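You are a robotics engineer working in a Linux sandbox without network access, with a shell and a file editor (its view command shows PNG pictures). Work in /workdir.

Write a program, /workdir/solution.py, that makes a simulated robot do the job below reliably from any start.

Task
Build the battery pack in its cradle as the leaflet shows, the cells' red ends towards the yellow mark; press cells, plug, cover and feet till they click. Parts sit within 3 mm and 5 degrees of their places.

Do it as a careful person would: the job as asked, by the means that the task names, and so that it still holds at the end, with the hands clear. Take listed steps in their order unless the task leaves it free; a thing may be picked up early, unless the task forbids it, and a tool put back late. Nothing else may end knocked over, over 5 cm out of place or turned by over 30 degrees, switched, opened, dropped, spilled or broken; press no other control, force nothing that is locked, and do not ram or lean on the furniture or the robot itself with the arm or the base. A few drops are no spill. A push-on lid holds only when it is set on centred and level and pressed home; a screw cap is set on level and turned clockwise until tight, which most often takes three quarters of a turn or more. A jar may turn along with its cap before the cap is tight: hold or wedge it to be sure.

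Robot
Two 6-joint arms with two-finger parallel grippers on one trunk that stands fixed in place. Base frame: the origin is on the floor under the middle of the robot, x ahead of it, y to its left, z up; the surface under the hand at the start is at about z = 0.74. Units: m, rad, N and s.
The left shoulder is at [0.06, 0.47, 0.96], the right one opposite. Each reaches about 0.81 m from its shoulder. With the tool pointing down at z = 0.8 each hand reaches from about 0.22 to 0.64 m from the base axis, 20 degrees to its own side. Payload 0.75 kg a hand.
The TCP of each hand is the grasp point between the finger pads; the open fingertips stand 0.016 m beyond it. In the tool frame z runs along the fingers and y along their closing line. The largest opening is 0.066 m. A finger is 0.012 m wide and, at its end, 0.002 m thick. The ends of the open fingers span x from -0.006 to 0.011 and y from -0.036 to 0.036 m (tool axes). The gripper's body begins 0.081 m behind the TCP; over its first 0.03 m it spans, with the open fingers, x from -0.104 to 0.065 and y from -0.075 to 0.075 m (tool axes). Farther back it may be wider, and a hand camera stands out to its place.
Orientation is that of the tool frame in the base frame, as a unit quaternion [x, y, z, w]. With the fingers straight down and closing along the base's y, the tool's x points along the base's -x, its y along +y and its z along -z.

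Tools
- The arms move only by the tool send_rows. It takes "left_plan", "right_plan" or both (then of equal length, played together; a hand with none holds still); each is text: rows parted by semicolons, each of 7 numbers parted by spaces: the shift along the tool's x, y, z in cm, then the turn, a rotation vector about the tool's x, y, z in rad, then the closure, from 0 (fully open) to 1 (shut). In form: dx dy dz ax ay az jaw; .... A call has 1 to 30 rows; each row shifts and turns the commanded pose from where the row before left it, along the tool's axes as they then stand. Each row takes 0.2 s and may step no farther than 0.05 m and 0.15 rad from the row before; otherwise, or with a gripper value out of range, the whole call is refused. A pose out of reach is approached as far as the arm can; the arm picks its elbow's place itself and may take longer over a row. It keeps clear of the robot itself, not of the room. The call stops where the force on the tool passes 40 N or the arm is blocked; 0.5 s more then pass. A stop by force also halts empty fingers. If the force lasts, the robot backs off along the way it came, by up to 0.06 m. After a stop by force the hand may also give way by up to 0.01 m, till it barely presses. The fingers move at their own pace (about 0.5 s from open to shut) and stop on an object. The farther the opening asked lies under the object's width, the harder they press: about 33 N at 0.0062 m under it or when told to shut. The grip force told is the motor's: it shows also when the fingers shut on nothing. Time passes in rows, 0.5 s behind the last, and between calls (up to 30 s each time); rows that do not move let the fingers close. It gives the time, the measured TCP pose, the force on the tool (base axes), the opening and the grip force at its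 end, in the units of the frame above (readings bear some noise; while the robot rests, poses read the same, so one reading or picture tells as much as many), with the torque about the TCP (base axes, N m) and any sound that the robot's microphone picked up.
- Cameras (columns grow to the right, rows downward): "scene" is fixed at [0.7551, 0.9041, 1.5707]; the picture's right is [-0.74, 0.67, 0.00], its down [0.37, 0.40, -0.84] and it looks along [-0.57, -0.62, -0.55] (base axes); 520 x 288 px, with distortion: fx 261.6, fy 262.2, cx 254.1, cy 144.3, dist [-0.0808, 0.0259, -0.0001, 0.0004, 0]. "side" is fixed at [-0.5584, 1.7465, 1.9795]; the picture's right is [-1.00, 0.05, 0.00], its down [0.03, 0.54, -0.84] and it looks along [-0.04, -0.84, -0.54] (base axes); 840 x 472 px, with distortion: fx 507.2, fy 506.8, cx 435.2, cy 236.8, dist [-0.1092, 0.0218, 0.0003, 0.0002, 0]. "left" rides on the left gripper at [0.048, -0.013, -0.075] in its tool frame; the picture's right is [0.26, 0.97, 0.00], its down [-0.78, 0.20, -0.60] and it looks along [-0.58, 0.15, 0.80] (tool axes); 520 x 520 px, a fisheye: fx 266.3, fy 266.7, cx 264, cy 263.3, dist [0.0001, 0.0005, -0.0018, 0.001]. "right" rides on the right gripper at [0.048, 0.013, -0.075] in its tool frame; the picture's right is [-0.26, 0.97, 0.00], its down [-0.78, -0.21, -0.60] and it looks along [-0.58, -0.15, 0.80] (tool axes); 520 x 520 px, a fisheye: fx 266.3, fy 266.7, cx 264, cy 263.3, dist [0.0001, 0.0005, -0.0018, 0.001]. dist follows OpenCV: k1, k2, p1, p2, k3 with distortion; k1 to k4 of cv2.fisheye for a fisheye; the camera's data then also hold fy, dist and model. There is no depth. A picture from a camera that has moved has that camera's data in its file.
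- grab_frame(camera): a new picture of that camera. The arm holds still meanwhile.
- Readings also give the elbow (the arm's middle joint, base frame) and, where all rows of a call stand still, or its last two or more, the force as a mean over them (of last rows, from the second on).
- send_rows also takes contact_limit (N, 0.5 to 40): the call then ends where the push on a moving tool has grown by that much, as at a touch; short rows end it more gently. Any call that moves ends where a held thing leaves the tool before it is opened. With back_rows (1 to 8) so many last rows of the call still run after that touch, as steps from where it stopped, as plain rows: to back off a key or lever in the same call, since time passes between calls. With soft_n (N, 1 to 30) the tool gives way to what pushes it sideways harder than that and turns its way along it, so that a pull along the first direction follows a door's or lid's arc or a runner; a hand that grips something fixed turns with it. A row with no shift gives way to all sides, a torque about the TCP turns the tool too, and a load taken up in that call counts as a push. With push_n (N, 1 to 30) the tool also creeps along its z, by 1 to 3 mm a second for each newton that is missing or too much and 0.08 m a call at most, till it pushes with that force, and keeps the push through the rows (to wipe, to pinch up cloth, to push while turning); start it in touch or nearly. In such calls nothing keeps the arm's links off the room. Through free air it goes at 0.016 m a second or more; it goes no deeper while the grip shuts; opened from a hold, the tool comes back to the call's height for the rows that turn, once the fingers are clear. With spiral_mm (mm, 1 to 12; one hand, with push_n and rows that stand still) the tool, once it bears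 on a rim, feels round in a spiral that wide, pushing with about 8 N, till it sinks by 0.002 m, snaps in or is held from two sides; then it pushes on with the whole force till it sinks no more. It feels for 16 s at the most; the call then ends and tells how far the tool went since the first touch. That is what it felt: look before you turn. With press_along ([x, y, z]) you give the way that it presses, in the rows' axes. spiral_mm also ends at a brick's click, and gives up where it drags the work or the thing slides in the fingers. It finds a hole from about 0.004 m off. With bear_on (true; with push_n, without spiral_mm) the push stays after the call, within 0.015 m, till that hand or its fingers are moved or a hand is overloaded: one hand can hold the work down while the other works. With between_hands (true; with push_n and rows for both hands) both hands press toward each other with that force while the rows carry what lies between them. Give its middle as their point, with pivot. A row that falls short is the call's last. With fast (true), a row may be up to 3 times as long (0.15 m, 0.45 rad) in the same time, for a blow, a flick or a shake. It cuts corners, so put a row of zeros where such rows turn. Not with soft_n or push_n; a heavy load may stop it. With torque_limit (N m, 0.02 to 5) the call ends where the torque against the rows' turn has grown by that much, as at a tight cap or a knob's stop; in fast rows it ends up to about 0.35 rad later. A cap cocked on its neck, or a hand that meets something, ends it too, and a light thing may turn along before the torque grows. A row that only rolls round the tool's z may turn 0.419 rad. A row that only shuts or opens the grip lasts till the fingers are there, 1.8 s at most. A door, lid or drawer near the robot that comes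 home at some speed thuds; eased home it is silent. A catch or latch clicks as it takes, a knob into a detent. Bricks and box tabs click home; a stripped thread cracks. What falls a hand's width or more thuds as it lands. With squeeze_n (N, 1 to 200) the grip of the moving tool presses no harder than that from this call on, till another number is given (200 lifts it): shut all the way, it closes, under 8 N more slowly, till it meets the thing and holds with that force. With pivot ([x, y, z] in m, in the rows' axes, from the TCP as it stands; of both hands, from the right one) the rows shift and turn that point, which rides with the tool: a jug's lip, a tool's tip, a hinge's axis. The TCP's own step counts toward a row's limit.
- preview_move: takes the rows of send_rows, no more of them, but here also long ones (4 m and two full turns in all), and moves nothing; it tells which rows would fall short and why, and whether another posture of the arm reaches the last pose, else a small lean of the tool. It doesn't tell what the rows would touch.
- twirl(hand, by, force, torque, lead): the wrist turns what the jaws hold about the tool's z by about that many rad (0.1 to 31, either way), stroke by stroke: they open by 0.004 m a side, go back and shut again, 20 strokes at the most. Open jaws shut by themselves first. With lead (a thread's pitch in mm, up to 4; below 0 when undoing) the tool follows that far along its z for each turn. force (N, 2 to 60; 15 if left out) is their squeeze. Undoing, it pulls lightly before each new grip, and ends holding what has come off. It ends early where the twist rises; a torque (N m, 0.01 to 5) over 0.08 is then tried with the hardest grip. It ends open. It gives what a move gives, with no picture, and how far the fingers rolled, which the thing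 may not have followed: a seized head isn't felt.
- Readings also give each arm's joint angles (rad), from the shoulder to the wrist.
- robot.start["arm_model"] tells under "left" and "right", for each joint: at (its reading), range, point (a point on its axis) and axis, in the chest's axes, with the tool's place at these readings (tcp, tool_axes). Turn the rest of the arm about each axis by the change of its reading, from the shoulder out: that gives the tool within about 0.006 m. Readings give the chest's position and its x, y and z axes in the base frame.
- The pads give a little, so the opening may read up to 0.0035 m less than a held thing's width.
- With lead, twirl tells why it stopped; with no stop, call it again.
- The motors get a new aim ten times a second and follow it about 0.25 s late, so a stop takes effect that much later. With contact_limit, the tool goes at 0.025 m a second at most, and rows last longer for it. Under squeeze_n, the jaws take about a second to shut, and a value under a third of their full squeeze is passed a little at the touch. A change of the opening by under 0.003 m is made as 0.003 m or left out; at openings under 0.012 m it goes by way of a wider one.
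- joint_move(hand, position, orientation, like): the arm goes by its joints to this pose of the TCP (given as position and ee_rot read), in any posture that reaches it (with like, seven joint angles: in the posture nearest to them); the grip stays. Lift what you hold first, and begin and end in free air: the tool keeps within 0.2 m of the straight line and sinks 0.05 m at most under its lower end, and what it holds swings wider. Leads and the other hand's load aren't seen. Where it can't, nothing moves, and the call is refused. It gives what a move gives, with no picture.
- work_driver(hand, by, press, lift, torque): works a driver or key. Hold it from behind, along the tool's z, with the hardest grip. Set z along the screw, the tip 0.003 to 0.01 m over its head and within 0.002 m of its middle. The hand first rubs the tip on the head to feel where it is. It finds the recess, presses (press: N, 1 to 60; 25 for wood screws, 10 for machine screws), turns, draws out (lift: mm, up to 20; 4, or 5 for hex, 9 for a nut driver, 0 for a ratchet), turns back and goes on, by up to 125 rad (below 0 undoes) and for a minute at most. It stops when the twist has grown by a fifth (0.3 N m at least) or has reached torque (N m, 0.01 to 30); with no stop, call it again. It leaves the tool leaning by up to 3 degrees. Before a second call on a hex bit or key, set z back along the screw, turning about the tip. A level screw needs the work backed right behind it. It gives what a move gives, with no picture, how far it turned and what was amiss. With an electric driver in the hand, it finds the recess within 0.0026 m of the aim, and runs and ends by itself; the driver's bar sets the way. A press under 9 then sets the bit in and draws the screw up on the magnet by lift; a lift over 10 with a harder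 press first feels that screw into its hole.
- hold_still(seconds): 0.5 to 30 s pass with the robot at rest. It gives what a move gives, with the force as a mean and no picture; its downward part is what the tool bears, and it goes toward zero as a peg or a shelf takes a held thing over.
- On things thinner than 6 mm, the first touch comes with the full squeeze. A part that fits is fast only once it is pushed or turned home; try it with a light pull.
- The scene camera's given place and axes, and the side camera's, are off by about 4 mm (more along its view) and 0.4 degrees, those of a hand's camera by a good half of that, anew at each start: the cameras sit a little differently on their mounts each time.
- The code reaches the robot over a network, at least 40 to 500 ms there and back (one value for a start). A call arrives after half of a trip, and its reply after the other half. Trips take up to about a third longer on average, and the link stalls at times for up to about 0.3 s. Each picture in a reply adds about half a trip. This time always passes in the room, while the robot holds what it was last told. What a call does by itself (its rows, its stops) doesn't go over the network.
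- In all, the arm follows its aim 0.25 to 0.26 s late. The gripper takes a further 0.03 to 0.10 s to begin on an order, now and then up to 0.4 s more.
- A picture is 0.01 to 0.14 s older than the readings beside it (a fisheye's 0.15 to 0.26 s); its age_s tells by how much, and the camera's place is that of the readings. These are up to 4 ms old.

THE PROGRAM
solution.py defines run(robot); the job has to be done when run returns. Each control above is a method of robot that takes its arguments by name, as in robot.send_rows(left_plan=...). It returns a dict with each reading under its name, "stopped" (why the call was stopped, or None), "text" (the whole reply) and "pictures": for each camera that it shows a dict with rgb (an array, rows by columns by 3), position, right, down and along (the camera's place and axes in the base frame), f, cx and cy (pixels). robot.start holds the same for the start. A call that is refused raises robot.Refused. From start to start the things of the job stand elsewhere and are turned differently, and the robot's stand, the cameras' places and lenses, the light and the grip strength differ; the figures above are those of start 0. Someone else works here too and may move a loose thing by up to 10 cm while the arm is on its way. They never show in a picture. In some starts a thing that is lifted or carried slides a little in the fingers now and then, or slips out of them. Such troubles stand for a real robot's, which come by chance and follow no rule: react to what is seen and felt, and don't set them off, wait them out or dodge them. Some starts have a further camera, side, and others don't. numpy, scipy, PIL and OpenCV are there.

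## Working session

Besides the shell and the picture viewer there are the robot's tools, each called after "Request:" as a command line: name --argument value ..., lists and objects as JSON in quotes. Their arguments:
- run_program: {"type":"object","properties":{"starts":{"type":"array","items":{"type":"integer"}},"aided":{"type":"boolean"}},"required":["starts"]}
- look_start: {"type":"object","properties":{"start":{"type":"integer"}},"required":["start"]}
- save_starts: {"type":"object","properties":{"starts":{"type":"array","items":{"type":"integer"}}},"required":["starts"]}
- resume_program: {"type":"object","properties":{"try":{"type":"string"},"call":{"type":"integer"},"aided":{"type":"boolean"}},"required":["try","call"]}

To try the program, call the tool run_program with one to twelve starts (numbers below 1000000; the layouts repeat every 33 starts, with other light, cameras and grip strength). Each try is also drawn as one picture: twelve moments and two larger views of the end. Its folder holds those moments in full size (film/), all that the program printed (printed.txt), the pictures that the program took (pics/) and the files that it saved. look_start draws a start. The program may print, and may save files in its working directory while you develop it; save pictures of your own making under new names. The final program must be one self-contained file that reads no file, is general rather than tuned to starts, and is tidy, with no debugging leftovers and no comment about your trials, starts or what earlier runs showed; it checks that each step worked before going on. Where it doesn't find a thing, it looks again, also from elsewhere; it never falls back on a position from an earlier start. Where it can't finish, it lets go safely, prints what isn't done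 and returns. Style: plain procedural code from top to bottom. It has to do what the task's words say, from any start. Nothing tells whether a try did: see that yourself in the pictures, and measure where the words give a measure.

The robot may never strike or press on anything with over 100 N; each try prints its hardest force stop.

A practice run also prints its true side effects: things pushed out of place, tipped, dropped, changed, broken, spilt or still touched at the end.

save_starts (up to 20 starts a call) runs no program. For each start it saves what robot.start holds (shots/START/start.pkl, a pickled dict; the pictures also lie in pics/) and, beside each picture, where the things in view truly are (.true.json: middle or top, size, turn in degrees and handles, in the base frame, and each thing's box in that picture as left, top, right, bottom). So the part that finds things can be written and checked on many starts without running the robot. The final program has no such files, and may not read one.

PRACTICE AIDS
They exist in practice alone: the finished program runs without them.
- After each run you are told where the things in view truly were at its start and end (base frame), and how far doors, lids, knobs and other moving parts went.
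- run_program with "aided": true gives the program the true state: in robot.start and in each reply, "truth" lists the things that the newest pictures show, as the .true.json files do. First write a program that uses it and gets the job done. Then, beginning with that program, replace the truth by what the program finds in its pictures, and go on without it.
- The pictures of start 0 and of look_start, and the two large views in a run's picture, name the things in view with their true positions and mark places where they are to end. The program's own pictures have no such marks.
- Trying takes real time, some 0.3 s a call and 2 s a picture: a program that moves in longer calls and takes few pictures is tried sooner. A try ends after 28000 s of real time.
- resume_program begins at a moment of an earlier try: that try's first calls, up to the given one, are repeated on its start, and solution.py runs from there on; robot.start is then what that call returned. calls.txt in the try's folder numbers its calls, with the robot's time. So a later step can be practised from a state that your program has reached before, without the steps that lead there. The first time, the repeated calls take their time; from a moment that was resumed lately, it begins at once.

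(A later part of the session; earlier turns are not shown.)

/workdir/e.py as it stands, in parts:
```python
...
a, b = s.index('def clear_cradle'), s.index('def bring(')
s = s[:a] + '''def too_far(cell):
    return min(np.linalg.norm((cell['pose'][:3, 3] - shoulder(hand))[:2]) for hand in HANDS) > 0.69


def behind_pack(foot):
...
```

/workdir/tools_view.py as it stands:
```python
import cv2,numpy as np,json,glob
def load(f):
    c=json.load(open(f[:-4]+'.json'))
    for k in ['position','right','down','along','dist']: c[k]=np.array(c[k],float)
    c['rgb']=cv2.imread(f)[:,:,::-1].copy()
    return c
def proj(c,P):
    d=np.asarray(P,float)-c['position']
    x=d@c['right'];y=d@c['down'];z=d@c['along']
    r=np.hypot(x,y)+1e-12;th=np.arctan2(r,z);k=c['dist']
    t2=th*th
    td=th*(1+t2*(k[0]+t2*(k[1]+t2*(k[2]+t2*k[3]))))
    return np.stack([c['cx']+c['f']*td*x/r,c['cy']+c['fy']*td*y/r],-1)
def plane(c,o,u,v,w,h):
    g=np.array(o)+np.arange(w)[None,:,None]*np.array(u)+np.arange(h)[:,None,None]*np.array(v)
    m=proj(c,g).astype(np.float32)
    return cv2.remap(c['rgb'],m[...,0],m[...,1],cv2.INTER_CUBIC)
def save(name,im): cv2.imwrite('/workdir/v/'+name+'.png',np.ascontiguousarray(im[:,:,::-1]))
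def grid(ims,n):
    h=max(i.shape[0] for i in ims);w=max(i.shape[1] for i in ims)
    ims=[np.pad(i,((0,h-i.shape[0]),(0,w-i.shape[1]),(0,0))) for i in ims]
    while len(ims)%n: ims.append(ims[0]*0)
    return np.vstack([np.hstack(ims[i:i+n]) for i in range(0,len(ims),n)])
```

View /workdir/v/open.png

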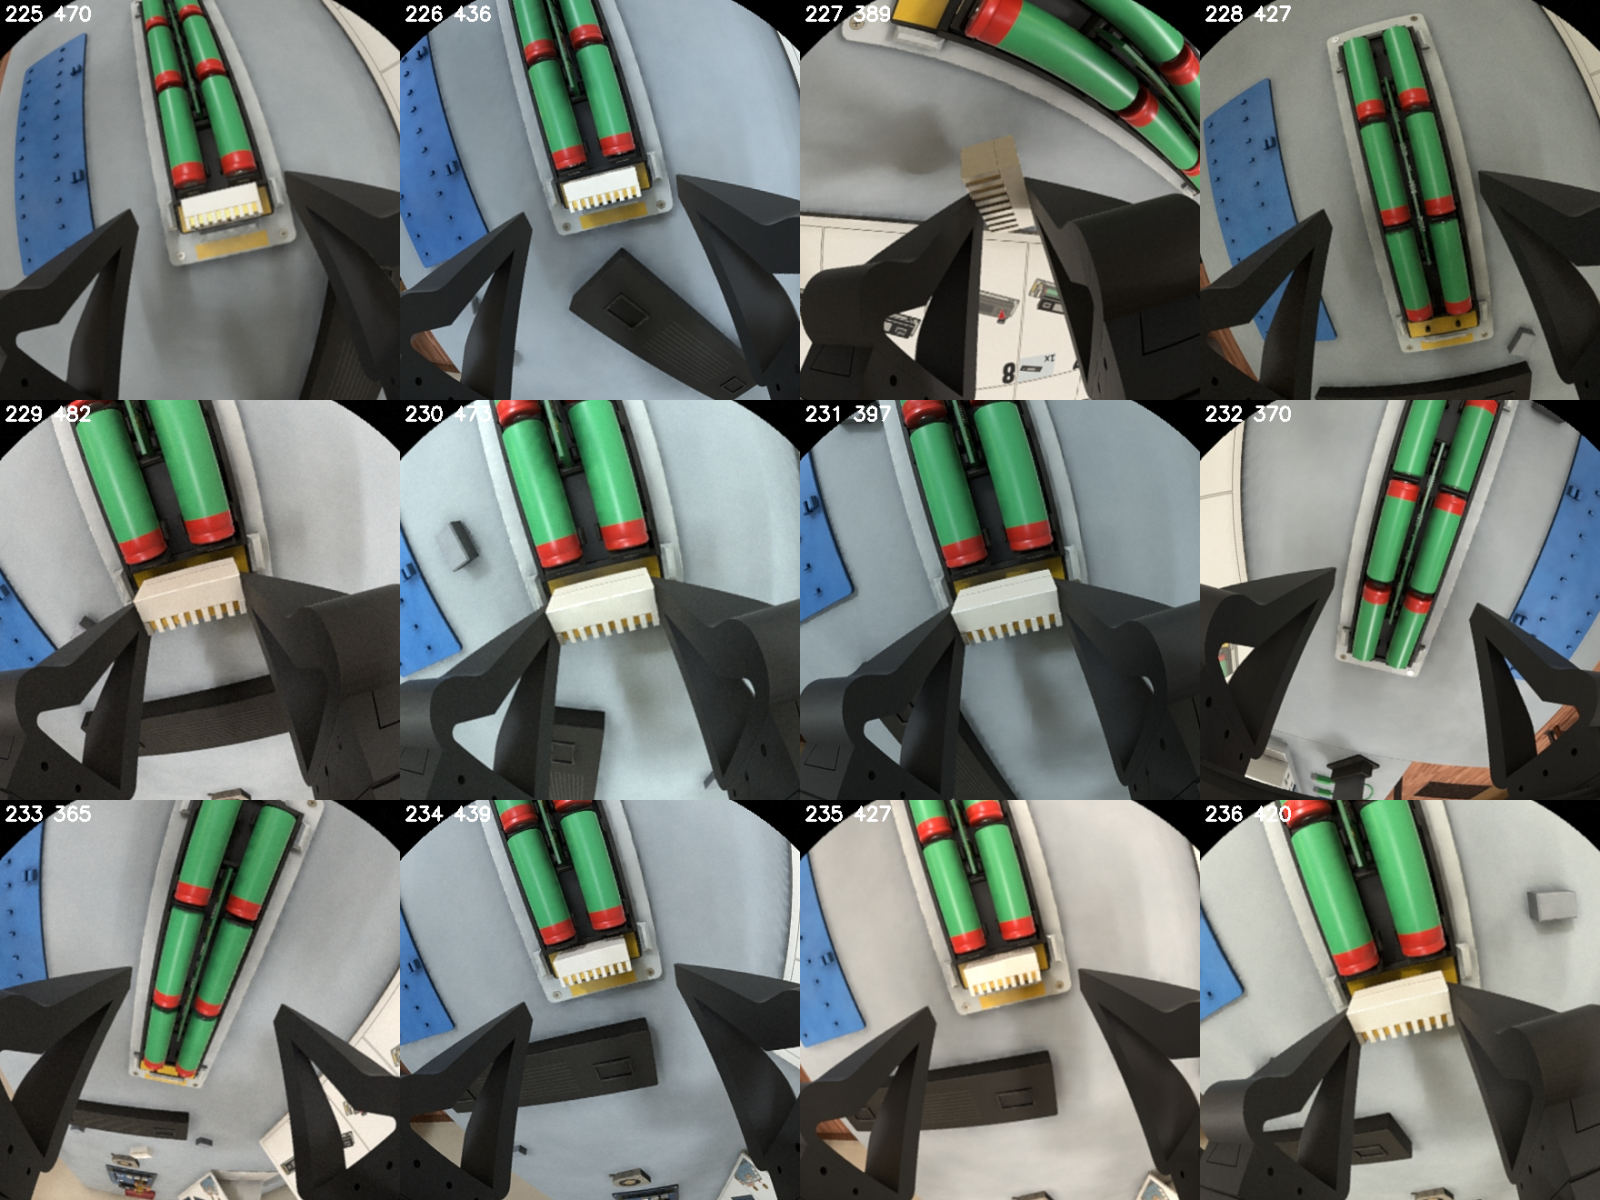

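```bash
cd /workdir && cat > topen2.py <<'EOF'
import sys, glob, cv2, numpy as np
tiles = []
for s, last in ((229, 482), (235, 427)):
    fs = sorted(glob.glob(f'runs/045_start{s}/pics/*_left.png') + glob.glob(f'runs/045_start{s}/pics/*_right.png'))
    rows = []
    for f in fs:
        n = int(f.split('/')[-1][:3])
        if not last - 130 < n <= last + 25: continue
        b, g, r = np.moveaxis(np.log(cv2.imread(f).astype(np.float32) + 4), -1, 0)
        red = np.uint8((r - g > 0.7) & (r - b > 0.7) & (r > np.log(110)))
        green = cv2.dilate(np.uint8((g - r > 0.35) & (g - b > 0.2) & (g > np.log(70))), np.ones((15, 15), np.uint8))
        st = cv2.connectedComponentsWithStats(red * green)[2][1:]
        rows.append((min((st[:, 4] > 15).sum(), 6), n, f))
    for _, n, f in sorted(rows)[-2:]:
        im = cv2.imread(f); cv2.putText(im, f'{s} {n}', (5, 22), 0, 0.7, (255, 255, 255), 2); tiles.append(im)
cv2.imwrite('v/open.png', np.vstack([np.hstack(tiles[:2]), np.hstack(tiles[2:])]))
EOF
timeout 200 python3 topen2.py; awk '{print $4, $5, $6}' runs/044_start224/calls.txt | sort | uniq -c; python3 - <<'EOF'
import glob, re
for d in sorted(glob.glob('/workdir/runs/04[45]_start*')):
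    fs = sorted(f.split('/')[-1] for f in glob.glob(d + '/pics/*.png'))
    n = [(int(f[:3]), f[4:-4]) for f in fs]
    pairs = [a[0] for a, b in zip(n, n[1:]) if a[1] == 'left' and b[1] == 'right' and b[0] == a[0] + 1]
    firsts = [p for i, p in enumerate(pairs) if i == 0 or p - pairs[i - 1] > 4]
    print(d.split('/')[-1], len(firsts), firsts, 'joint_move', open(d + '/calls.txt').read().count('joint_move') - 2)
EOF
```

```text
    167 grab_frame  
      6 joint_move  
    389 send_rows  
044_start213 7 [4, 125, 283, 327, 399, 589, 632] joint_move 2
044_start214 4 [4, 119, 368, 551] joint_move 0
044_start215 4 [4, 121, 303, 525] joint_move 3
044_start216 5 [4, 114, 136, 507, 601] joint_move 1
044_start217 6 [8, 139, 206, 401, 461, 606] joint_move 3
044_start218 3 [8, 139, 496] joint_move 1
044_start219 5 [4, 143, 441, 515, 554] joint_move 1
044_start220 4 [4, 126, 150, 580] joint_move 1
044_start221 4 [4, 56, 165, 554] joint_move 3
044_start222 4 [4, 148, 613, 623] joint_move 0
044_start223 4 [4, 165, 337, 605] joint_move 0
044_start224 8 [4, 56, 91, 127, 169, 445, 494, 597] joint_move 4
045_start225 5 [4, 145, 152, 543, 658] joint_move 1
045_start226 3 [4, 171, 541] joint_move 0
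045_start227 5 [4, 88, 131, 355, 566] joint_move 1
045_start228 6 [4, 133, 188, 263, 430, 601] joint_move 2
045_start229 7 [4, 118, 147, 373, 496, 561, 604] joint_move 4
045_start230 5 [4, 97, 172, 548, 608] joint_move 2
045_start231 3 [4, 158, 497] joint_move 1
045_start232 3 [4, 143, 541] joint_move 0
045_start233 3 [4, 141, 540] joint_move 0
045_start234 5 [4, 80, 148, 485, 579] joint_move 2
045_start235 4 [4, 144, 216, 536] joint_move 1
045_start236 3 [4, 167, 515] joint_move 2
```

View /workdir/v/open.png

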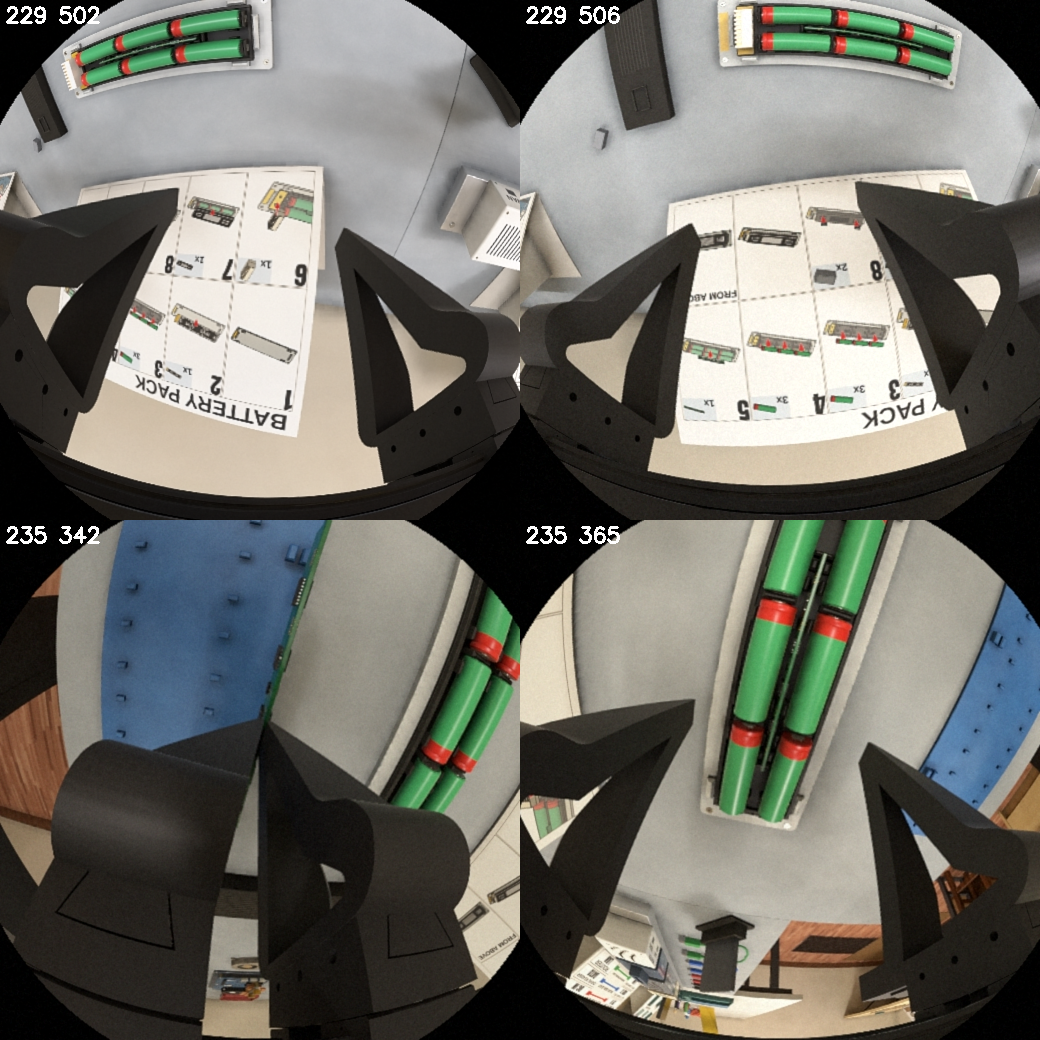

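Request:
run_program --starts '[237,238,239,240,241,242,243,245,246,247,248,249]'

```text
start 237: the program ran to its end; ended at 803 s after 463 calls; force stops 0; side effects: none; picture: runs/046_start237/film.png
truly, at the start (base frame, m): battery shell middle [0.48, 0.218, 0.747], turned 2.0 degrees; protection board middle [0.367, -0.029, 0.753], turned -96.0 degrees; battery cell middle [0.404, 0.288, 0.749], turned -21.0 degrees; battery cell middle [0.423, 0.116, 0.749], turned 130.0 degrees; battery cell middle [0.505, 0.035, 0.755], turned 54.0 degrees; battery cell middle [0.585, -0.04, 0.749], turned -14.0 degrees; battery cell middle [0.304, -0.029, 0.754], turned 136.0 degrees; battery cell middle [0.359, 0.138, 0.749], turned -52.0 degrees; plug block middle [0.365, -0.282, 0.748], turned 87.0 degrees; battery cover middle [0.555, -0.201, 0.75], turned -2.0 degrees; rubber foot middle [0.464, -0.396, 0.746], turned 139.0 degrees; rubber foot middle [0.343, -0.209, 0.746], turned -51.0 degrees; cell holder middle [0.329, -0.025, 0.745], turned -96.0 degrees; laptop drive middle [0.492, 0.375, 0.795], turned -125.0 degrees; drive holder middle [0.492, 0.375, 0.753], turned -125.0 degrees
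truly, at the end (base frame, m): battery shell middle [0.492, 0.0, 0.753], turned -90.0 degrees; protection board middle [0.492, 0.009, 0.758], turned -90.0 degrees; battery cell middle [0.506, 0.009, 0.759], turned -90.0 degrees; battery cell middle [0.506, -0.061, 0.758], turned -90.0 degrees; battery cell middle [0.506, 0.079, 0.759], turned -91.0 degrees; battery cell middle [0.477, -0.061, 0.758], turned -90.0 degrees; battery cell middle [0.477, 0.009, 0.759], turned -90.0 degrees; plug block middle [0.492, -0.111, 0.759], turned -90.0 degrees; battery cover middle [0.492, 0.009, 0.763], turned 90.0 degrees; rubber foot middle [0.492, 0.087, 0.777], turned 90.0 degrees; rubber foot middle [0.492, -0.069, 0.777], turned 89.0 degrees; dusty fan middle [0.447, -0.47, 0.746], turned -78.0 degrees; laptop drive middle [0.492, 0.375, 0.795], turned -125.0 degrees; green network lead middle [0.466, 0.515, 0.743]; drive holder middle [0.492, 0.375, 0.753], turned -125.0 degrees; thumb nut middle [0.49, -0.598, 0.781], turned -90.0 degrees

start 238: the program ran to its end; ended at 917 s after 537 calls; force stops 1, the hardest at 40 N; side effects: none; picture: runs/046_start238/film.png
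truly, at the start (base frame, m): battery shell middle [0.432, 0.21, 0.747], turned 0.0 degrees; protection board middle [0.373, -0.046, 0.753], turned -96.0 degrees; battery cell middle [0.523, -0.009, 0.755], turned -120.0 degrees; battery cell middle [0.487, -0.305, 0.749], turned -24.0 degrees; battery cell middle [0.363, 0.135, 0.749], turned 32.0 degrees; battery cell middle [0.454, -0.019, 0.755], turned -108.0 degrees; battery cell middle [0.44, 0.082, 0.753], turned -175.0 degrees; battery cell middle [0.501, -0.107, 0.755], turned 120.0 degrees; plug block middle [0.587, -0.358, 0.748], turned 153.0 degrees; battery cover middle [0.387, -0.236, 0.75], turned -2.0 degrees; rubber foot middle [0.344, -0.328, 0.746], turned -101.0 degrees; rubber foot middle [0.413, -0.353, 0.746], turned -160.0 degrees; cell holder middle [0.334, -0.042, 0.745], turned -96.0 degrees; laptop drive middle [0.492, 0.325, 0.795], turned -125.0 degrees; drive holder middle [0.492, 0.325, 0.753], turned -125.0 degrees; dusty fan middle [0.447, -0.52, 0.746], turned -78.0 degrees
truly, at the end (base frame, m): battery shell middle [0.492, -0.05, 0.753], turned -90.0 degrees; protection board middle [0.491, -0.042, 0.758], turned -90.0 degrees; battery cell middle [0.477, 0.029, 0.758], turned -90.0 degrees; battery cell middle [0.477, -0.111, 0.759], turned -89.0 degrees; battery cell middle [0.506, 0.029, 0.758], turned -90.0 degrees; battery cell middle [0.506, -0.041, 0.759], turned -89.0 degrees; battery cell middle [0.477, -0.041, 0.758], turned -89.0 degrees; battery cell middle [0.506, -0.111, 0.759], turned -89.0 degrees; plug block middle [0.491, -0.161, 0.759], turned -90.0 degrees; battery cover middle [0.492, -0.041, 0.763], turned 90.0 degrees; rubber foot middle [0.492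, -0.119, 0.777], turned 90.0 degrees; rubber foot middle [0.492, 0.037, 0.777], turned 90.0 degrees; dusty fan middle [0.447, -0.52, 0.746], turned -78.0 degrees; green network lead middle [0.466, 0.465, 0.743]; laptop drive middle [0.492, 0.325, 0.795], turned -125.0 degrees; drive holder middle [0.492, 0.325, 0.753], turned -125.0 degrees

start 239: the program ran to its end; ended at 1724 s after 740 calls; force stops 0; side effects: none; picture: runs/046_start239/film.png
truly, at the start (base frame, m): battery shell middle [0.466, 0.287, 0.747], turned 161.0 degrees; protection board middle [0.383, 0.06, 0.753], turned -93.0 degrees; battery cell middle [0.428, 0.018, 0.749], turned 110.0 degrees; battery cell middle [0.327, -0.195, 0.749], turned -167.0 degrees; battery cell middle [0.444, 0.102, 0.754], turned 168.0 degrees; battery cell middle [0.51, -0.031, 0.755], turned -91.0 degrees; battery cell middle [0.516, 0.131, 0.755], turned 108.0 degrees; battery cell middle [0.56, 0.048, 0.749], turned -129.0 degrees; plug block middle [0.569, -0.029, 0.748], turned 33.0 degrees; battery cover middle [0.434, -0.12, 0.75], turned -3.0 degrees; rubber foot middle [0.538, -0.275, 0.746], turned 140.0 degrees; rubber foot middle [0.55, -0.192, 0.746], turned 32.0 degrees; cell holder middle [0.344, 0.062, 0.745], turned -93.0 degrees; leaflet middle [0.721, 0.001, 0.873], turned -93.0 degrees; laptop drive middle [0.492, 0.425, 0.795], turned -125.0 degrees; dusty fan middle [0.447, -0.42, 0.746], turned -78.0 degrees
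truly, at the end (base frame, m): battery shell middle [0.493, 0.049, 0.753], turned -90.0 degrees; protection board middle [0.489, 0.056, 0.764], turned -90.0 degrees; battery cell middle [0.478, 0.128, 0.758], turned -91.0 degrees; battery cell middle [0.507, -0.012, 0.759], turned -90.0 degrees; battery cell middle [0.507, 0.058, 0.759], turned -91.0 degrees; battery cell middle [0.478, -0.012, 0.759], turned -89.0 degrees; battery cell middle [0.507, 0.128, 0.758], turned -91.0 degrees; battery cell middle [0.478, 0.058, 0.759], turned -90.0 degrees; plug block middle [0.569, -0.029, 0.748], turned 33.0 degrees; battery cover middle [0.434, -0.12, 0.75], turned -3.0 degrees; rubber foot middle [0.538, -0.275, 0.746], turned 140.0 degrees; rubber foot middle [0.55, -0.192, 0.746], turned 32.0 degrees; laptop drive middle [0.492, 0.425, 0.795], turned -125.0 degrees; dusty fan middle [0.447, -0.42, 0.746], turned -78.0 degrees; thumb nut middle [0.49, -0.548, 0.781], turned -90.0 degrees; drive holder middle [0.492, 0.425, 0.753], turned -125.0 degrees
Not done: the board, the plug, the cover, the feet.

start 240: the program ran to its end; ended at 795 s after 432 calls; force stops 0; side effects: none; picture: runs/046_start240/film.png
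truly, at the start (base frame, m): battery shell middle [0.393, 0.338, 0.747], turned -12.0 degrees; protection board middle [0.312, 0.112, 0.753], turned -92.0 degrees; battery cell middle [0.526, 0.181, 0.749], turned 77.0 degrees; battery cell middle [0.397, 0.137, 0.754], turned -156.0 degrees; battery cell middle [0.352, 0.084, 0.749], turned 50.0 degrees; battery cell middle [0.399, 0.245, 0.749], turned 9.0 degrees; battery cell middle [0.322, -0.227, 0.749], turned 78.0 degrees; battery cell middle [0.545, -0.023, 0.749], turned 54.0 degrees; plug block middle [0.474, -0.194, 0.748], turned -79.0 degrees; battery cover middle [0.359, -0.124, 0.75], turned -6.0 degrees; rubber foot middle [0.364, 0.0, 0.746], turned 2.0 degrees; rubber foot middle [0.568, 0.079, 0.746], turned -66.0 degrees; cell holder middle [0.273, 0.113, 0.745], turned -92.0 degrees; laptop drive middle [0.442, 0.475, 0.795], turned -125.0 degrees; dusty fan middle [0.397, -0.37, 0.746], turned -78.0 degrees; drive holder middle [0.442, 0.475, 0.753], turned -125.0 degrees
truly, at the end (base frame, m): battery shell middle [0.443, 0.099, 0.753], turned -90.0 degrees; protection board middle [0.443, 0.108, 0.758], turned 90.0 degrees; battery cell middle [0.457, 0.038, 0.758], turned -90.0 degrees; battery cell middle [0.457, 0.178, 0.758], turned -90.0 degrees; battery cell middle [0.428, 0.108, 0.759], turned -91.0 degrees; battery cell middle [0.428, 0.038, 0.758], turned -90.0 degrees; battery cell middle [0.428, 0.178, 0.758], turned -90.0 degrees; plug block middle [0.443, -0.011, 0.759], turned -90.0 degrees; battery cover middle [0.443, 0.108, 0.763], turned -90.0 degrees; rubber foot middle [0.443, 0.186, 0.777], turned -90.0 degrees; rubber foot middle [0.442, 0.03, 0.777], turned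 -90.0 degrees; laptop drive middle [0.442, 0.475, 0.795], turned -125.0 degrees; thumb nut middle [0.44, -0.498, 0.781], turned -90.0 degrees; dusty fan middle [0.397, -0.37, 0.746], turned -78.0 degrees; clamp bar middle [0.44, -0.528, 0.777], turned -90.0 degrees; drive holder middle [0.442, 0.475, 0.753], turned -125.0 degrees

start 241: the program ran to its end; ended at 865 s after 517 calls; force stops 0; side effects: none; picture: runs/046_start241/film.png
truly, at the start (base frame, m): battery shell middle [0.43, 0.274, 0.747], turned -12.0 degrees; protection board middle [0.346, 0.05, 0.753], turned -89.0 degrees; battery cell middle [0.342, 0.167, 0.753], turned 94.0 degrees; battery cell middle [0.298, 0.109, 0.753], turned 1.0 degrees; battery cell middle [0.376, -0.192, 0.749], turned -134.0 degrees; battery cell middle [0.447, 0.08, 0.755], turned 157.0 degrees; battery cell middle [0.533, -0.014, 0.749], turned -120.0 degrees; battery cell middle [0.446, -0.034, 0.755], turned 102.0 degrees; plug block middle [0.326, -0.119, 0.748], turned 124.0 degrees; battery cover middle [0.478, -0.299, 0.75], turned 13.0 degrees; rubber foot middle [0.47, -0.115, 0.746], turned 91.0 degrees; rubber foot middle [0.241, -0.133, 0.746], turned -55.0 degrees; cell holder middle [0.307, 0.049, 0.745], turned -89.0 degrees; dusty fan middle [0.397, -0.42, 0.746], turned -78.0 degrees; laptop drive middle [0.442, 0.425, 0.795], turned -125.0 degrees; drive holder middle [0.442, 0.425, 0.753], turned -125.0 degrees
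truly, at the end (base frame, m): battery shell middle [0.441, 0.049, 0.753], turned -90.0 degrees; protection board middle [0.441, 0.058, 0.758], turned 90.0 degrees; battery cell middle [0.427, 0.058, 0.759], turned -91.0 degrees; battery cell middle [0.456, 0.058, 0.759], turned -90.0 degrees; battery cell middle [0.427, -0.012, 0.758], turned -90.0 degrees; battery cell middle [0.456, 0.128, 0.758], turned -91.0 degrees; battery cell middle [0.427, 0.128, 0.758], turned -90.0 degrees; battery cell middle [0.456, -0.012, 0.758], turned -89.0 degrees; plug block middle [0.441, -0.061, 0.759], turned -90.0 degrees; battery cover middle [0.441, 0.058, 0.763], turned -90.0 degrees; rubber foot middle [0.441, -0.02, 0.777], turned -90.0 degrees; rubber foot middle [0.442, 0.136, 0.777], turned 90.0 degrees; laptop drive middle [0.442, 0.425, 0.795], turned -125.0 degrees; dusty fan middle [0.397, -0.42, 0.746], turned -78.0 degrees; thumb nut middle [0.44, -0.548, 0.781], turned -90.0 degrees; drive holder middle [0.442, 0.425, 0.753], turned -125.0 degrees

start 242: the program ran to its end; ended at 989 s after 531 calls; force stops 1, the hardest at 40 N; side effects: none; picture: runs/046_start242/film.png
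truly, at the start (base frame, m): battery shell middle [0.556, 0.183, 0.747], turned 12.0 degrees; protection board middle [0.426, -0.045, 0.753], turned -98.0 degrees; battery cell middle [0.606, -0.032, 0.752], turned -10.0 degrees; battery cell middle [0.538, -0.012, 0.755], turned 78.0 degrees; battery cell middle [0.516, -0.085, 0.755], turned 166.0 degrees; battery cell middle [0.478, 0.057, 0.749], turned -122.0 degrees; battery cell middle [0.407, -0.162, 0.753], turned -62.0 degrees; battery cell middle [0.44, -0.391, 0.749], turned -160.0 degrees; plug block middle [0.634, -0.187, 0.748], turned 176.0 degrees; battery cover middle [0.441, -0.278, 0.75], turned 9.0 degrees; rubber foot middle [0.544, -0.369, 0.746], turned -36.0 degrees; rubber foot middle [0.33, -0.361, 0.746], turned -121.0 degrees; cell holder middle [0.387, -0.039, 0.745], turned -98.0 degrees; laptop drive middle [0.542, 0.325, 0.795], turned -125.0 degrees; dusty fan middle [0.497, -0.52, 0.746], turned -78.0 degrees; drive holder middle [0.542, 0.325, 0.753], turned -125.0 degrees
truly, at the end (base frame, m): battery shell middle [0.542, -0.05, 0.753], turned -90.0 degrees; protection board middle [0.542, -0.042, 0.758], turned -90.0 degrees; battery cell middle [0.556, -0.041, 0.758], turned -89.0 degrees; battery cell middle [0.556, -0.111, 0.759], turned -90.0 degrees; battery cell middle [0.527, -0.041, 0.758], turned -90.0 degrees; battery cell middle [0.556, 0.029, 0.759], turned -89.0 degrees; battery cell middle [0.527, 0.029, 0.759], turned -90.0 degrees; battery cell middle [0.527, -0.111, 0.759], turned -90.0 degrees; plug block middle [0.542, -0.161, 0.759], turned -90.0 degrees; battery cover middle [0.542, -0.041, 0.763], turned -90.0 degrees; rubber foot middle [0.542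, 0.037, 0.777], turned 91.0 degrees; rubber foot middle [0.542, -0.119, 0.777], turned 90.0 degrees; dusty fan middle [0.497, -0.52, 0.746], turned -78.0 degrees; green network lead middle [0.516, 0.465, 0.743]; laptop drive middle [0.542, 0.325, 0.795], turned -125.0 degrees; drive holder middle [0.542, 0.325, 0.753], turned -125.0 degrees

start 243: the program ran to its end; ended at 1068 s after 609 calls; force stops 0; side effects: none; picture: runs/046_start243/film.png
truly, at the start (base frame, m): battery shell middle [0.398, 0.204, 0.747], turned 9.0 degrees; protection board middle [0.352, -0.016, 0.753], turned -97.0 degrees; battery cell middle [0.517, -0.012, 0.749], turned -165.0 degrees; battery cell middle [0.314, 0.114, 0.753], turned 52.0 degrees; battery cell middle [0.291, -0.109, 0.753], turned -131.0 degrees; battery cell middle [0.512, -0.075, 0.752], turned -12.0 degrees; battery cell middle [0.541, 0.036, 0.749], turned -111.0 degrees; battery cell middle [0.393, -0.003, 0.749], turned 90.0 degrees; plug block middle [0.536, -0.163, 0.748], turned 31.0 degrees; battery cover middle [0.388, -0.232, 0.75], turned 16.0 degrees; rubber foot middle [0.313, -0.362, 0.746], turned -55.0 degrees; rubber foot middle [0.44, -0.327, 0.746], turned -166.0 degrees; cell holder middle [0.313, -0.011, 0.745], turned -97.0 degrees; leaflet middle [0.693, -0.046, 0.873], turned -85.0 degrees; laptop drive middle [0.442, 0.375, 0.795], turned -125.0 degrees; dusty fan middle [0.397, -0.47, 0.746], turned -78.0 degrees
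truly, at the end (base frame, m): battery shell middle [0.443, 0.001, 0.753], turned -90.0 degrees; protection board middle [0.443, 0.01, 0.758], turned -90.0 degrees; battery cell middle [0.428, 0.08, 0.758], turned -90.0 degrees; battery cell middle [0.457, 0.01, 0.758], turned -90.0 degrees; battery cell middle [0.428, 0.01, 0.758], turned -89.0 degrees; battery cell middle [0.457, -0.06, 0.759], turned -90.0 degrees; battery cell middle [0.457, 0.08, 0.758], turned -90.0 degrees; battery cell middle [0.428, -0.06, 0.759], turned -90.0 degrees; plug block middle [0.443, -0.11, 0.759], turned -90.0 degrees; battery cover middle [0.443, 0.01, 0.763], turned -90.0 degrees; rubber foot middle [0.443, -0.068, 0.777], turned 91.0 degrees; rubber foot middle [0.443, 0.088, 0.777], turned 91.0 degrees; laptop drive middle [0.442, 0.375, 0.795], turned -125.0 degrees; dusty fan middle [0.397, -0.47, 0.746], turned -78.0 degrees; green network lead middle [0.415, 0.515, 0.743]; drive holder middle [0.442, 0.375, 0.753], turned -125.0 degrees

start 245: the program ran to its end; ended at 876 s after 502 calls; force stops 0; side effects: none; picture: runs/046_start245/film.png
truly, at the start (base frame, m): battery shell middle [0.464, 0.21, 0.747], turned -166.0 degrees; protection board middle [0.38, -0.026, 0.753], turned -95.0 degrees; battery cell middle [0.538, -0.046, 0.754], turned -31.0 degrees; battery cell middle [0.448, -0.033, 0.754], turned 3.0 degrees; battery cell middle [0.577, 0.09, 0.749], turned 92.0 degrees; battery cell middle [0.455, -0.192, 0.749], turned -74.0 degrees; battery cell middle [0.431, -0.116, 0.752], turned 145.0 degrees; battery cell middle [0.294, -0.148, 0.752], turned 119.0 degrees; plug block middle [0.358, -0.369, 0.748], turned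 124.0 degrees; battery cover middle [0.643, -0.289, 0.75], turned -91.0 degrees; rubber foot middle [0.398, -0.264, 0.746], turned 92.0 degrees; rubber foot middle [0.561, -0.118, 0.746], turned 35.0 degrees; cell holder middle [0.342, -0.022, 0.745], turned -95.0 degrees; laptop drive middle [0.492, 0.375, 0.795], turned -125.0 degrees; dusty fan middle [0.447, -0.47, 0.746], turned -78.0 degrees; drive holder middle [0.492, 0.375, 0.753], turned -125.0 degrees
truly, at the end (base frame, m): battery shell middle [0.492, 0.001, 0.753], turned -90.0 degrees; battery cell middle [0.507, -0.06, 0.758], turned -89.0 degrees; battery cell middle [0.478, -0.06, 0.758], turned -89.0 degrees; battery cell middle [0.507, 0.08, 0.758], turned -90.0 degrees; battery cell middle [0.478, 0.08, 0.758], turned -91.0 degrees; battery cell middle [0.478, 0.01, 0.758], turned -90.0 degrees; plug block middle [0.493, -0.11, 0.759], turned -90.0 degrees; battery cover middle [0.492, 0.01, 0.763], turned -90.0 degrees; rubber foot middle [0.492, -0.068, 0.777], turned -91.0 degrees; rubber foot middle [0.492, 0.088, 0.777], turned -90.0 degrees; laptop drive middle [0.492, 0.375, 0.795], turned -125.0 degrees; dusty fan middle [0.447, -0.47, 0.746], turned -78.0 degrees; green network lead middle [0.465, 0.515, 0.743]; drive holder middle [0.492, 0.375, 0.753], turned -125.0 degrees; thumb nut middle [0.49, -0.598, 0.781], turned -90.0 degrees; green plug middle [0.542, 0.469, 0.746], turned -90.0 degrees

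start 246: the program ran to its end; ended at 1071 s after 528 calls; force stops 0; side effects: none; picture: runs/046_start246/film.png
truly, at the start (base frame, m): battery shell middle [0.447, 0.198, 0.747], turned 0.0 degrees; protection board middle [0.375, -0.078, 0.753], turned -86.0 degrees; battery cell middle [0.563, 0.03, 0.752], turned 24.0 degrees; battery cell middle [0.325, 0.117, 0.749], turned 29.0 degrees; battery cell middle [0.421, -0.164, 0.749], turned -58.0 degrees; battery cell middle [0.507, -0.054, 0.755], turned -110.0 degrees; battery cell middle [0.399, -0.007, 0.749], turned -114.0 degrees; battery cell middle [0.489, -0.341, 0.749], turned 41.0 degrees; plug block middle [0.628, -0.313, 0.748], turned 78.0 degrees; battery cover middle [0.437, -0.255, 0.75], turned 2.0 degrees; rubber foot middle [0.388, -0.364, 0.746], turned -90.0 degrees; rubber foot middle [0.596, -0.104, 0.746], turned -161.0 degrees; cell holder middle [0.336, -0.08, 0.745], turned -86.0 degrees; laptop drive middle [0.492, 0.325, 0.795], turned -125.0 degrees; drive holder middle [0.492, 0.325, 0.753], turned -125.0 degrees
truly, at the end (base frame, m): battery shell middle [0.491, -0.05, 0.753], turned -90.0 degrees; protection board middle [0.491, -0.041, 0.758], turned -90.0 degrees; battery cell middle [0.477, -0.041, 0.759], turned -91.0 degrees; battery cell middle [0.477, 0.029, 0.758], turned -90.0 degrees; battery cell middle [0.477, -0.111, 0.758], turned -90.0 degrees; battery cell middle [0.506, -0.041, 0.759], turned -90.0 degrees; battery cell middle [0.506, -0.111, 0.758], turned -90.0 degrees; plug block middle [0.491, -0.16, 0.759], turned -89.0 degrees; battery cover middle [0.491, -0.041, 0.763], turned -90.0 degrees; rubber foot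 middle [0.491, -0.119, 0.777], turned 90.0 degrees; rubber foot middle [0.492, 0.037, 0.777], turned -90.0 degrees; dusty fan middle [0.447, -0.52, 0.746], turned -78.0 degrees; green network lead middle [0.466, 0.465, 0.743]; laptop drive middle [0.492, 0.325, 0.795], turned -125.0 degrees; drive holder middle [0.492, 0.325, 0.753], turned -125.0 degrees; green plug middle [0.542, 0.419, 0.746], turned -90.0 degrees

start 247: the program ran to its end; ended at 1391 s after 738 calls; force stops 1, the hardest at 40 N; side effects: none; picture: runs/046_start247/film.png
truly, at the start (base frame, m): battery shell middle [0.439, 0.205, 0.747], turned 1.0 degrees; protection board middle [0.36, -0.005, 0.753], turned -85.0 degrees; battery cell middle [0.567, 0.075, 0.749], turned 111.0 degrees; battery cell middle [0.32, 0.268, 0.749], turned 13.0 degrees; battery cell middle [0.437, -0.084, 0.753], turned -163.0 degrees; battery cell middle [0.303, 0.103, 0.753], turned -98.0 degrees; battery cell middle [0.275, -0.212, 0.749], turned -90.0 degrees; battery cell middle [0.553, -0.081, 0.752], turned -36.0 degrees; plug block middle [0.507, -0.324, 0.748], turned -87.0 degrees; battery cover middle [0.457, -0.237, 0.75], turned 5.0 degrees; rubber foot middle [0.424, -0.306, 0.746], turned -143.0 degrees; rubber foot middle [0.557, -0.142, 0.746], turned 170.0 degrees; cell holder middle [0.321, -0.008, 0.745], turned -85.0 degrees; laptop drive middle [0.492, 0.375, 0.795], turned -125.0 degrees; drive holder middle [0.492, 0.375, 0.753], turned -125.0 degrees; dusty fan middle [0.447, -0.47, 0.746], turned -78.0 degrees
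truly, at the end (base frame, m): battery shell middle [0.492, 0.0, 0.753], turned -90.0 degrees; protection board middle [0.492, 0.009, 0.758], turned -90.0 degrees; battery cell middle [0.477, 0.079, 0.758], turned -90.0 degrees; battery cell middle [0.506, 0.079, 0.759], turned -90.0 degrees; battery cell middle [0.477, 0.009, 0.759], turned -90.0 degrees; battery cell middle [0.506, 0.009, 0.758], turned -90.0 degrees; battery cell middle [0.477, -0.061, 0.758], turned -89.0 degrees; battery cell middle [0.506, -0.061, 0.758], turned -90.0 degrees; plug block middle [0.492, -0.11, 0.759], turned -91.0 degrees; battery cover middle [0.492, 0.009, 0.763], turned -90.0 degrees; rubber foot middle [0.492, 0.087, 0.777], turned 90.0 degrees; rubber foot middle [0.492, -0.069, 0.777], turned 90.0 degrees; dusty fan middle [0.447, -0.47, 0.746], turned -78.0 degrees; laptop drive middle [0.492, 0.375, 0.795], turned -125.0 degrees; green network lead middle [0.466, 0.515, 0.743]; drive holder middle [0.492, 0.375, 0.753], turned -125.0 degrees

start 248: the program ran to its end; ended at 1006 s after 556 calls; force stops 1, the hardest at 40 N; side effects: none; picture: runs/046_start248/film.png
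truly, at the start (base frame, m): battery shell middle [0.424, 0.266, 0.747], turned 23.0 degrees; protection board middle [0.378, 0.011, 0.753], turned -79.0 degrees; battery cell middle [0.487, -0.04, 0.755], turned 149.0 degrees; battery cell middle [0.323, -0.022, 0.753], turned -177.0 degrees; battery cell middle [0.398, -0.173, 0.749], turned -178.0 degrees; battery cell middle [0.583, 0.138, 0.749], turned 124.0 degrees; battery cell middle [0.408, 0.101, 0.749], turned 80.0 degrees; battery cell middle [0.559, -0.142, 0.749], turned 7.0 degrees; plug block middle [0.325, -0.162, 0.748], turned -180.0 degrees; battery cover middle [0.605, -0.261, 0.75], turned -36.0 degrees; rubber foot middle [0.334, -0.307, 0.746], turned -146.0 degrees; rubber foot middle [0.545, 0.026, 0.746], turned 108.0 degrees; cell holder middle [0.34, 0.003, 0.745], turned -79.0 degrees; laptop drive middle [0.492, 0.425, 0.795], turned -125.0 degrees; dusty fan middle [0.447, -0.42, 0.746], turned -78.0 degrees; drive holder middle [0.492, 0.425, 0.753], turned -125.0 degrees
truly, at the end (base frame, m): battery shell middle [0.492, 0.05, 0.753], turned -90.0 degrees; protection board middle [0.492, 0.059, 0.758], turned -90.0 degrees; battery cell middle [0.506, -0.011, 0.758], turned -90.0 degrees; battery cell middle [0.507, 0.129, 0.758], turned -90.0 degrees; battery cell middle [0.477, -0.011, 0.759], turned -90.0 degrees; battery cell middle [0.478, 0.129, 0.758], turned -91.0 degrees; battery cell middle [0.507, 0.059, 0.758], turned -90.0 degrees; battery cell middle [0.478, 0.059, 0.758], turned -91.0 degrees; plug block middle [0.492, -0.061, 0.759], turned -90.0 degrees; battery cover middle [0.492, 0.059, 0.763], turned 90.0 degrees; rubber foot middle [0.492, -0.019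, 0.777], turned 89.0 degrees; rubber foot middle [0.492, 0.137, 0.777], turned -90.0 degrees; laptop drive middle [0.492, 0.425, 0.795], turned -125.0 degrees; dusty fan middle [0.447, -0.42, 0.746], turned -78.0 degrees; thumb nut middle [0.49, -0.548, 0.781], turned -90.0 degrees; drive holder middle [0.492, 0.425, 0.753], turned -125.0 degrees

start 249: the program ran to its end; ended at 882 s after 506 calls; force stops 0; side effects: none; picture: runs/046_start249/film.png
truly, at the start (base frame, m): battery shell middle [0.509, 0.236, 0.747], turned 174.0 degrees; protection board middle [0.442, 0.0, 0.753], turned -90.0 degrees; battery cell middle [0.523, 0.049, 0.755], turned -56.0 degrees; battery cell middle [0.422, 0.134, 0.749], turned 1.0 degrees; battery cell middle [0.57, 0.181, 0.749], turned 153.0 degrees; battery cell middle [0.616, -0.147, 0.749], turned 52.0 degrees; battery cell middle [0.342, -0.037, 0.749], turned 91.0 degrees; battery cell middle [0.643, -0.319, 0.749], turned -85.0 degrees; plug block middle [0.453, -0.361, 0.748], turned 12.0 degrees; battery cover middle [0.501, -0.208, 0.75], turned 0.0 degrees; rubber foot middle [0.421, -0.152, 0.746], turned 168.0 degrees; rubber foot middle [0.544, -0.307, 0.746], turned -26.0 degrees; cell holder middle [0.403, 0.0, 0.745], turned -90.0 degrees; laptop drive middle [0.542, 0.375, 0.795], turned -125.0 degrees; drive holder middle [0.542, 0.375, 0.753], turned -125.0 degrees
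truly, at the end (base frame, m): battery shell middle [0.543, -0.001, 0.753], turned -90.0 degrees; protection board middle [0.542, 0.009, 0.758], turned -90.0 degrees; battery cell middle [0.557, 0.008, 0.759], turned -90.0 degrees; battery cell middle [0.557, 0.078, 0.758], turned -90.0 degrees; battery cell middle [0.528, 0.078, 0.759], turned -90.0 degrees; battery cell middle [0.528, 0.008, 0.759], turned -90.0 degrees; battery cell middle [0.557, -0.062, 0.758], turned -90.0 degrees; battery cell middle [0.528, -0.062, 0.758], turned -89.0 degrees; plug block middle [0.543, -0.111, 0.759], turned -90.0 degrees; battery cover middle [0.543, 0.008, 0.763], turned 90.0 degrees; rubber foot middle [0.543, -0.07, 0.777], turned 90.0 degrees; rubber foot middle [0.542, 0.086, 0.777], turned 90.0 degrees; dusty fan middle [0.497, -0.47, 0.746], turned -78.0 degrees; laptop drive middle [0.542, 0.375, 0.795], turned -125.0 degrees; green network lead middle [0.516, 0.515, 0.743]; drive holder middle [0.542, 0.375, 0.753], turned -125.0 degrees
```

```bash
cd /workdir; ls runs/046_start239/pics/*.png | sed 's#.*/##; s#.png##; s#_left#L#; s#_right#R#' | tr '\n' ' ' | cut -c300-; echo; sed -n '330,470p' runs/046_start239/calls.txt | awk '{printf "%s:%s%s ", $1, $2, substr($4,1,1)}'; cat off.py | head -50
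```

```text
194L 196L 201L 203L 206L 215L 220R 222R 228R 231R 233R 243R 246L 248L 254L 256L 258L 273L 275L 277L 283L 285L 287L 297L 300R 302R 307R 309R 312R 325R 328L 330L 339L 341L 343L 357L 359L 361L 366L 368L 370L 384L 387L 389L 395L 403L 404R 406L 407R 409L 410R 413L 414R 417L 420L 425R 428R 432L 434L 439L 440R 442L 443R 445L 446R 448L 449R 452L 455L 460R 463R 467L 469L 474L 475R 477L 478R 480L 481R 483L 484R 487L 490L 495R 498R 502L 504L 508L 509R 512L 513R 515L 516R 518L 519R 522L 525L 529R 533R 537L 539L 543L 544R 546L 547R 549L 550R 552L 553R 557L 560L 564R 567R 571L 574L 578L 579R 581L 582R 584L 585R 587L 588R 591L 594L 599R 602R 606L 608L 612L 613R 615L 616R 618L 619R 621L 622R 626L 629L 633R 636R 640L 642L 646L 647R 649L 651R 653L 654R 656L 657R 660L 663L 667R 670R 674L 677L 681L 682R 684L 685R 687L 688R 690L 691R 694L 697L 701R 704R 709L 711L 715L 716R 718L 719R 721L 722R 724L 725R 728L 731L 735R 739R 743L 745L 749L 750R 752L 753R 755L 756R 758L 759R 762L 765L 769R 773R 777L 779L 783L 784R 786L 787R 789L 790R 792L 793R 

330:653.5g 331:656.5s 332:656.7g 333:658.3s 334:658.5g 335:659.9s 336:661.1s 337:662.4s 338:663.5s 339:664.8s 340:666.9s 341:668.4s 342:669.9s 343:670.8s 344:672.1s 345:673.4s 346:674.7s 347:676.2s 348:676.4g 349:678.7s 350:678.9g 351:680.9s 352:681.1g 353:682.6s 354:683.7s 355:685.4s 356:686.7s 357:688.4s 358:688.6g 359:690.9s 360:693.1s 361:694.6s 362:696.1s 363:697.6s 364:701.8s 365:704.7s 366:704.9g 367:705.2g 368:708.1s 369:708.3g 370:708.6g 371:711.2s 372:711.4g 373:711.7g 374:714.6s 375:714.8g 376:715.1g 377:727.7s 378:732.6s 379:732.8g 380:739.7s 381:741.7s 382:741.9g 383:749.3s 384:751.0s 385:756.0s 386:756.1g 387:763.1s 388:765.0s 389:765.2g 390:772.7s 391:774.6s 392:779.2s 393:779.4g 394:785.7s 395:785.9g 396:793.1s 397:794.2s 398:796.9s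 399:797.1g 400:797.4g 401:800.3s 402:800.5g 403:800.9g 404:803.5s 405:803.7g 406:804.0g 407:806.9s 408:807.1g 409:807.4g 410:820.7s 411:825.6s 412:825.8g 413:832.8s 414:834.7s 415:834.9g 416:842.3s 417:844.0s 418:849.0s 419:849.2g 420:856.2s 421:858.3s 422:858.5g 423:865.9s 424:867.8s 425:872.4s 426:872.5g 427:878.9s 428:879.1g 429:886.3s 430:887.4s 431:890.3s 432:890.5g 433:890.9g 434:893.8s 435:893.9g 436:894.3g 437:896.9s 438:897.1g 439:897.4g 440:900.3s 441:900.6g 442:900.9g 443:913.6s 444:918.6s 445:918.8g 446:925.7s 447:927.6s 448:927.8g 449:935.2s 450:936.7s 451:941.5s 452:941.6g 453:948.6s 454:950.7s 455:950.9g 456:958.3s 457:960.4s 458:965.0s 459:965.2g 460:971.5s 461:971.7g 462:978.8s 463:979.9s 464:982.8s 465:983.0g 466:983.3g 467:986.1s 468:986.3g 469:986.6g 470:989.3s from lib import *
import lib, pickle, glob
from tools_view import save, grid
np.set_printoptions(linewidth=200, suppress=True, precision=2)
def load_run(path, prepare=True):
    d = pickle.load(open(path + '/log.pkl', 'rb'))
    S.clear(); S.update(d['S'])
    files = [f for f in sorted(glob.glob(path + '/pics/*.png'), key=lambda f: int(f.split('/')[-1].split('_')[0])) if ('left' in f or 'right' in f) and '/000_' not in f]
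    for p, f in zip(d['pics'], files[-len(d['pics']):]):
        if 'rgb' not in p: p['rgb'] = cv2.imread(f)[..., ::-1].copy()
    for p in d['pics'] if prepare else ():
        p['smooth'] = cv2.GaussianBlur(p['rgb'].astype(np.float32), (0, 0), 0.7)
        p['free'] = free_view(p)
    return d
def gam(im, g=0.5):
    return (255 * (np.clip(im, 0, 255) / 255.0) ** g).astype(np.uint8)
def ortho(p, frame, hx, hy, step, g=1.0, ticks=10, gain=1.0):
    """hx, hy, step in mm; y is up"""
    x, y = np.meshgrid(np.arange(-hx, hx + 1e-9, step), np.arange(hy, -hy - 1e-9, -step))
    at = pixels(p, apply(inv(eye(p)) @ frame, np.dstack([x, y, 0 * x]) * MM)).astype(np.float32)
    im = gam(cv2.remap(p['rgb'], at, None, cv2.INTER_CUBIC) * gain, g)
    if ticks:
        for t in np.arange(-(hx // ticks) * ticks, hx + 1e-9, ticks):
            u = int(round((t + hx) / step)); cv2.line(im, (u, 0), (u, 14 if t == 0 else 6), (255, 0, 0), 1); cv2.line(im, (u, im.shape[0] - 7), (u, im.shape[0]), (255, 0, 0), 1)
        for t in np.arange(-(hy // ticks) * ticks, hy + 1e-9, ticks):
            v = int(round((hy - t) / step)); cv2.line(im, (0, v), (14 if t == 0 else 6, v), (255, 0, 0), 1); cv2.line(im, (im.shape[1] - 7, v), (im.shape[1], v), (255, 0, 0), 1)
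    return im
def overlay(p, X, outline, scale=2, g=1.0, crop=None, agree=None, im=None):
    im = cv2.resize(gam(p['rgb'], g), None, fx=scale, fy=scale, interpolation=cv2.INTER_CUBIC) if im is None else im
    at = (pixels(p, apply(inv(eye(p)) @ X, outline[:, :3])) + 0.5) * scale - 0.5
    for i, a in enumerate(at):
        c = (0, 255, 255) if agree is None or agree[i] else (255, 0, 255)
        cv2.circle(im, (int(a[0] * 16), int(a[1] * 16)), 12, c, -1, cv2.LINE_AA, 4)
    if crop:
        c = at.mean(0).astype(int); h = crop * scale // 2
        im = np.pad(im, ((h, h), (h, h), (0, 0)))[max(c[1], 0):max(c[1], 0) + 2 * h, max(c[0], 0):max(c[0], 0) + 2 * h]
    return im
def bundle(P, make, params, X, sig_p=2.0, tie=(0.5 * MM, 0.15 * DEG), rounds=(8, 6, 4, 3, 2, 2, 2), common=(0.02, 0.02, 0.002, 0.02, 0.02, 0.1), any_sign=False, least=3.0, boxes=lambda X: ()):
    """make(params dict, viewer) -> outline. Returns params, common pose, per-picture poses"""
    names = list(params); v = np.array([params[n] for n in names], float); v0 = v.copy(); X0 = X.copy()
    n = len(v); E = np.zeros((len(P), 6))
    sp = np.array([sig_p[k] for k in names]) if isinstance(sig_p, dict) else np.full(n, sig_p)
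    for radius in rounds:
        N = n + 6 + 6 * len(P)
        pr = np.r_[sp, common, np.tile([tie[0]] * 3 + [tie[1]] * 3, len(P))] ** -2.0
        H = np.diag(pr); g = pr * np.r_[v - v0, untwist(inv(X0) @ X), E.ravel()]; res = []
        for i, p in enumerate(P):
            Xi = X @ twist(E[i]); cam = eye(p); M = inv(cam) @ Xi; viewer = apply(inv(Xi), cam[:3, 3])
            o = make(dict(zip(names, v)), viewer)
            keep = ~hidden(apply(Xi, o[:, :3]), cam[:3, 3], boxes(Xi))
```

```bash
cd /workdir && cat > tpics.py <<'EOF'
import sys, glob, cv2, numpy as np
d, ids, size, cols = sys.argv[1], sys.argv[2].split(','), int(sys.argv[3]), int(sys.argv[4])
tiles = []
for i in ids:
    f = glob.glob(f'{d}/pics/{int(i):03d}_*.png')[0]
    im = cv2.resize(cv2.imread(f)[:440, 40:480], (size, size), interpolation=cv2.INTER_CUBIC)
    cv2.putText(im, i, (5, 22), 0, 0.7, (255, 255, 255), 2); tiles.append(im)
while len(tiles) % cols: tiles.append(0 * tiles[0])
cv2.imwrite('v/a.png', np.vstack([np.hstack(tiles[i:i + cols]) for i in range(0, len(tiles), cols)]))
EOF
python3 tpics.py runs/046_start239 357,359,361,366,368,370,384,387,389,395,417,432 400 4; sed -n '296,332p' runs/046_start239/calls.txt | awk '{printf "%s:%s%s ", $1, $2, substr($4,1,1)}'
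```

```text
296:607.8g 297:609.2s 298:611.1s 299:612.5s 300:613.8s 301:614.9s 302:616.2s 303:617.7s 304:617.9g 305:624.3s 306:624.5g 307:626.5s 308:626.7g 309:628.1s 310:629.4s 311:630.5s 312:631.6s 313:632.9s 314:634.6s 315:636.1s 316:637.6s 317:638.5s 318:639.6s 319:641.1s 320:642.6s 321:642.8g 322:644.9s 323:645.1g 324:647.0s 325:647.2g 326:648.7s 327:650.2s 328:651.5s 329:653.3s 330:653.5g 331:656.5s 332:656.7g 
```

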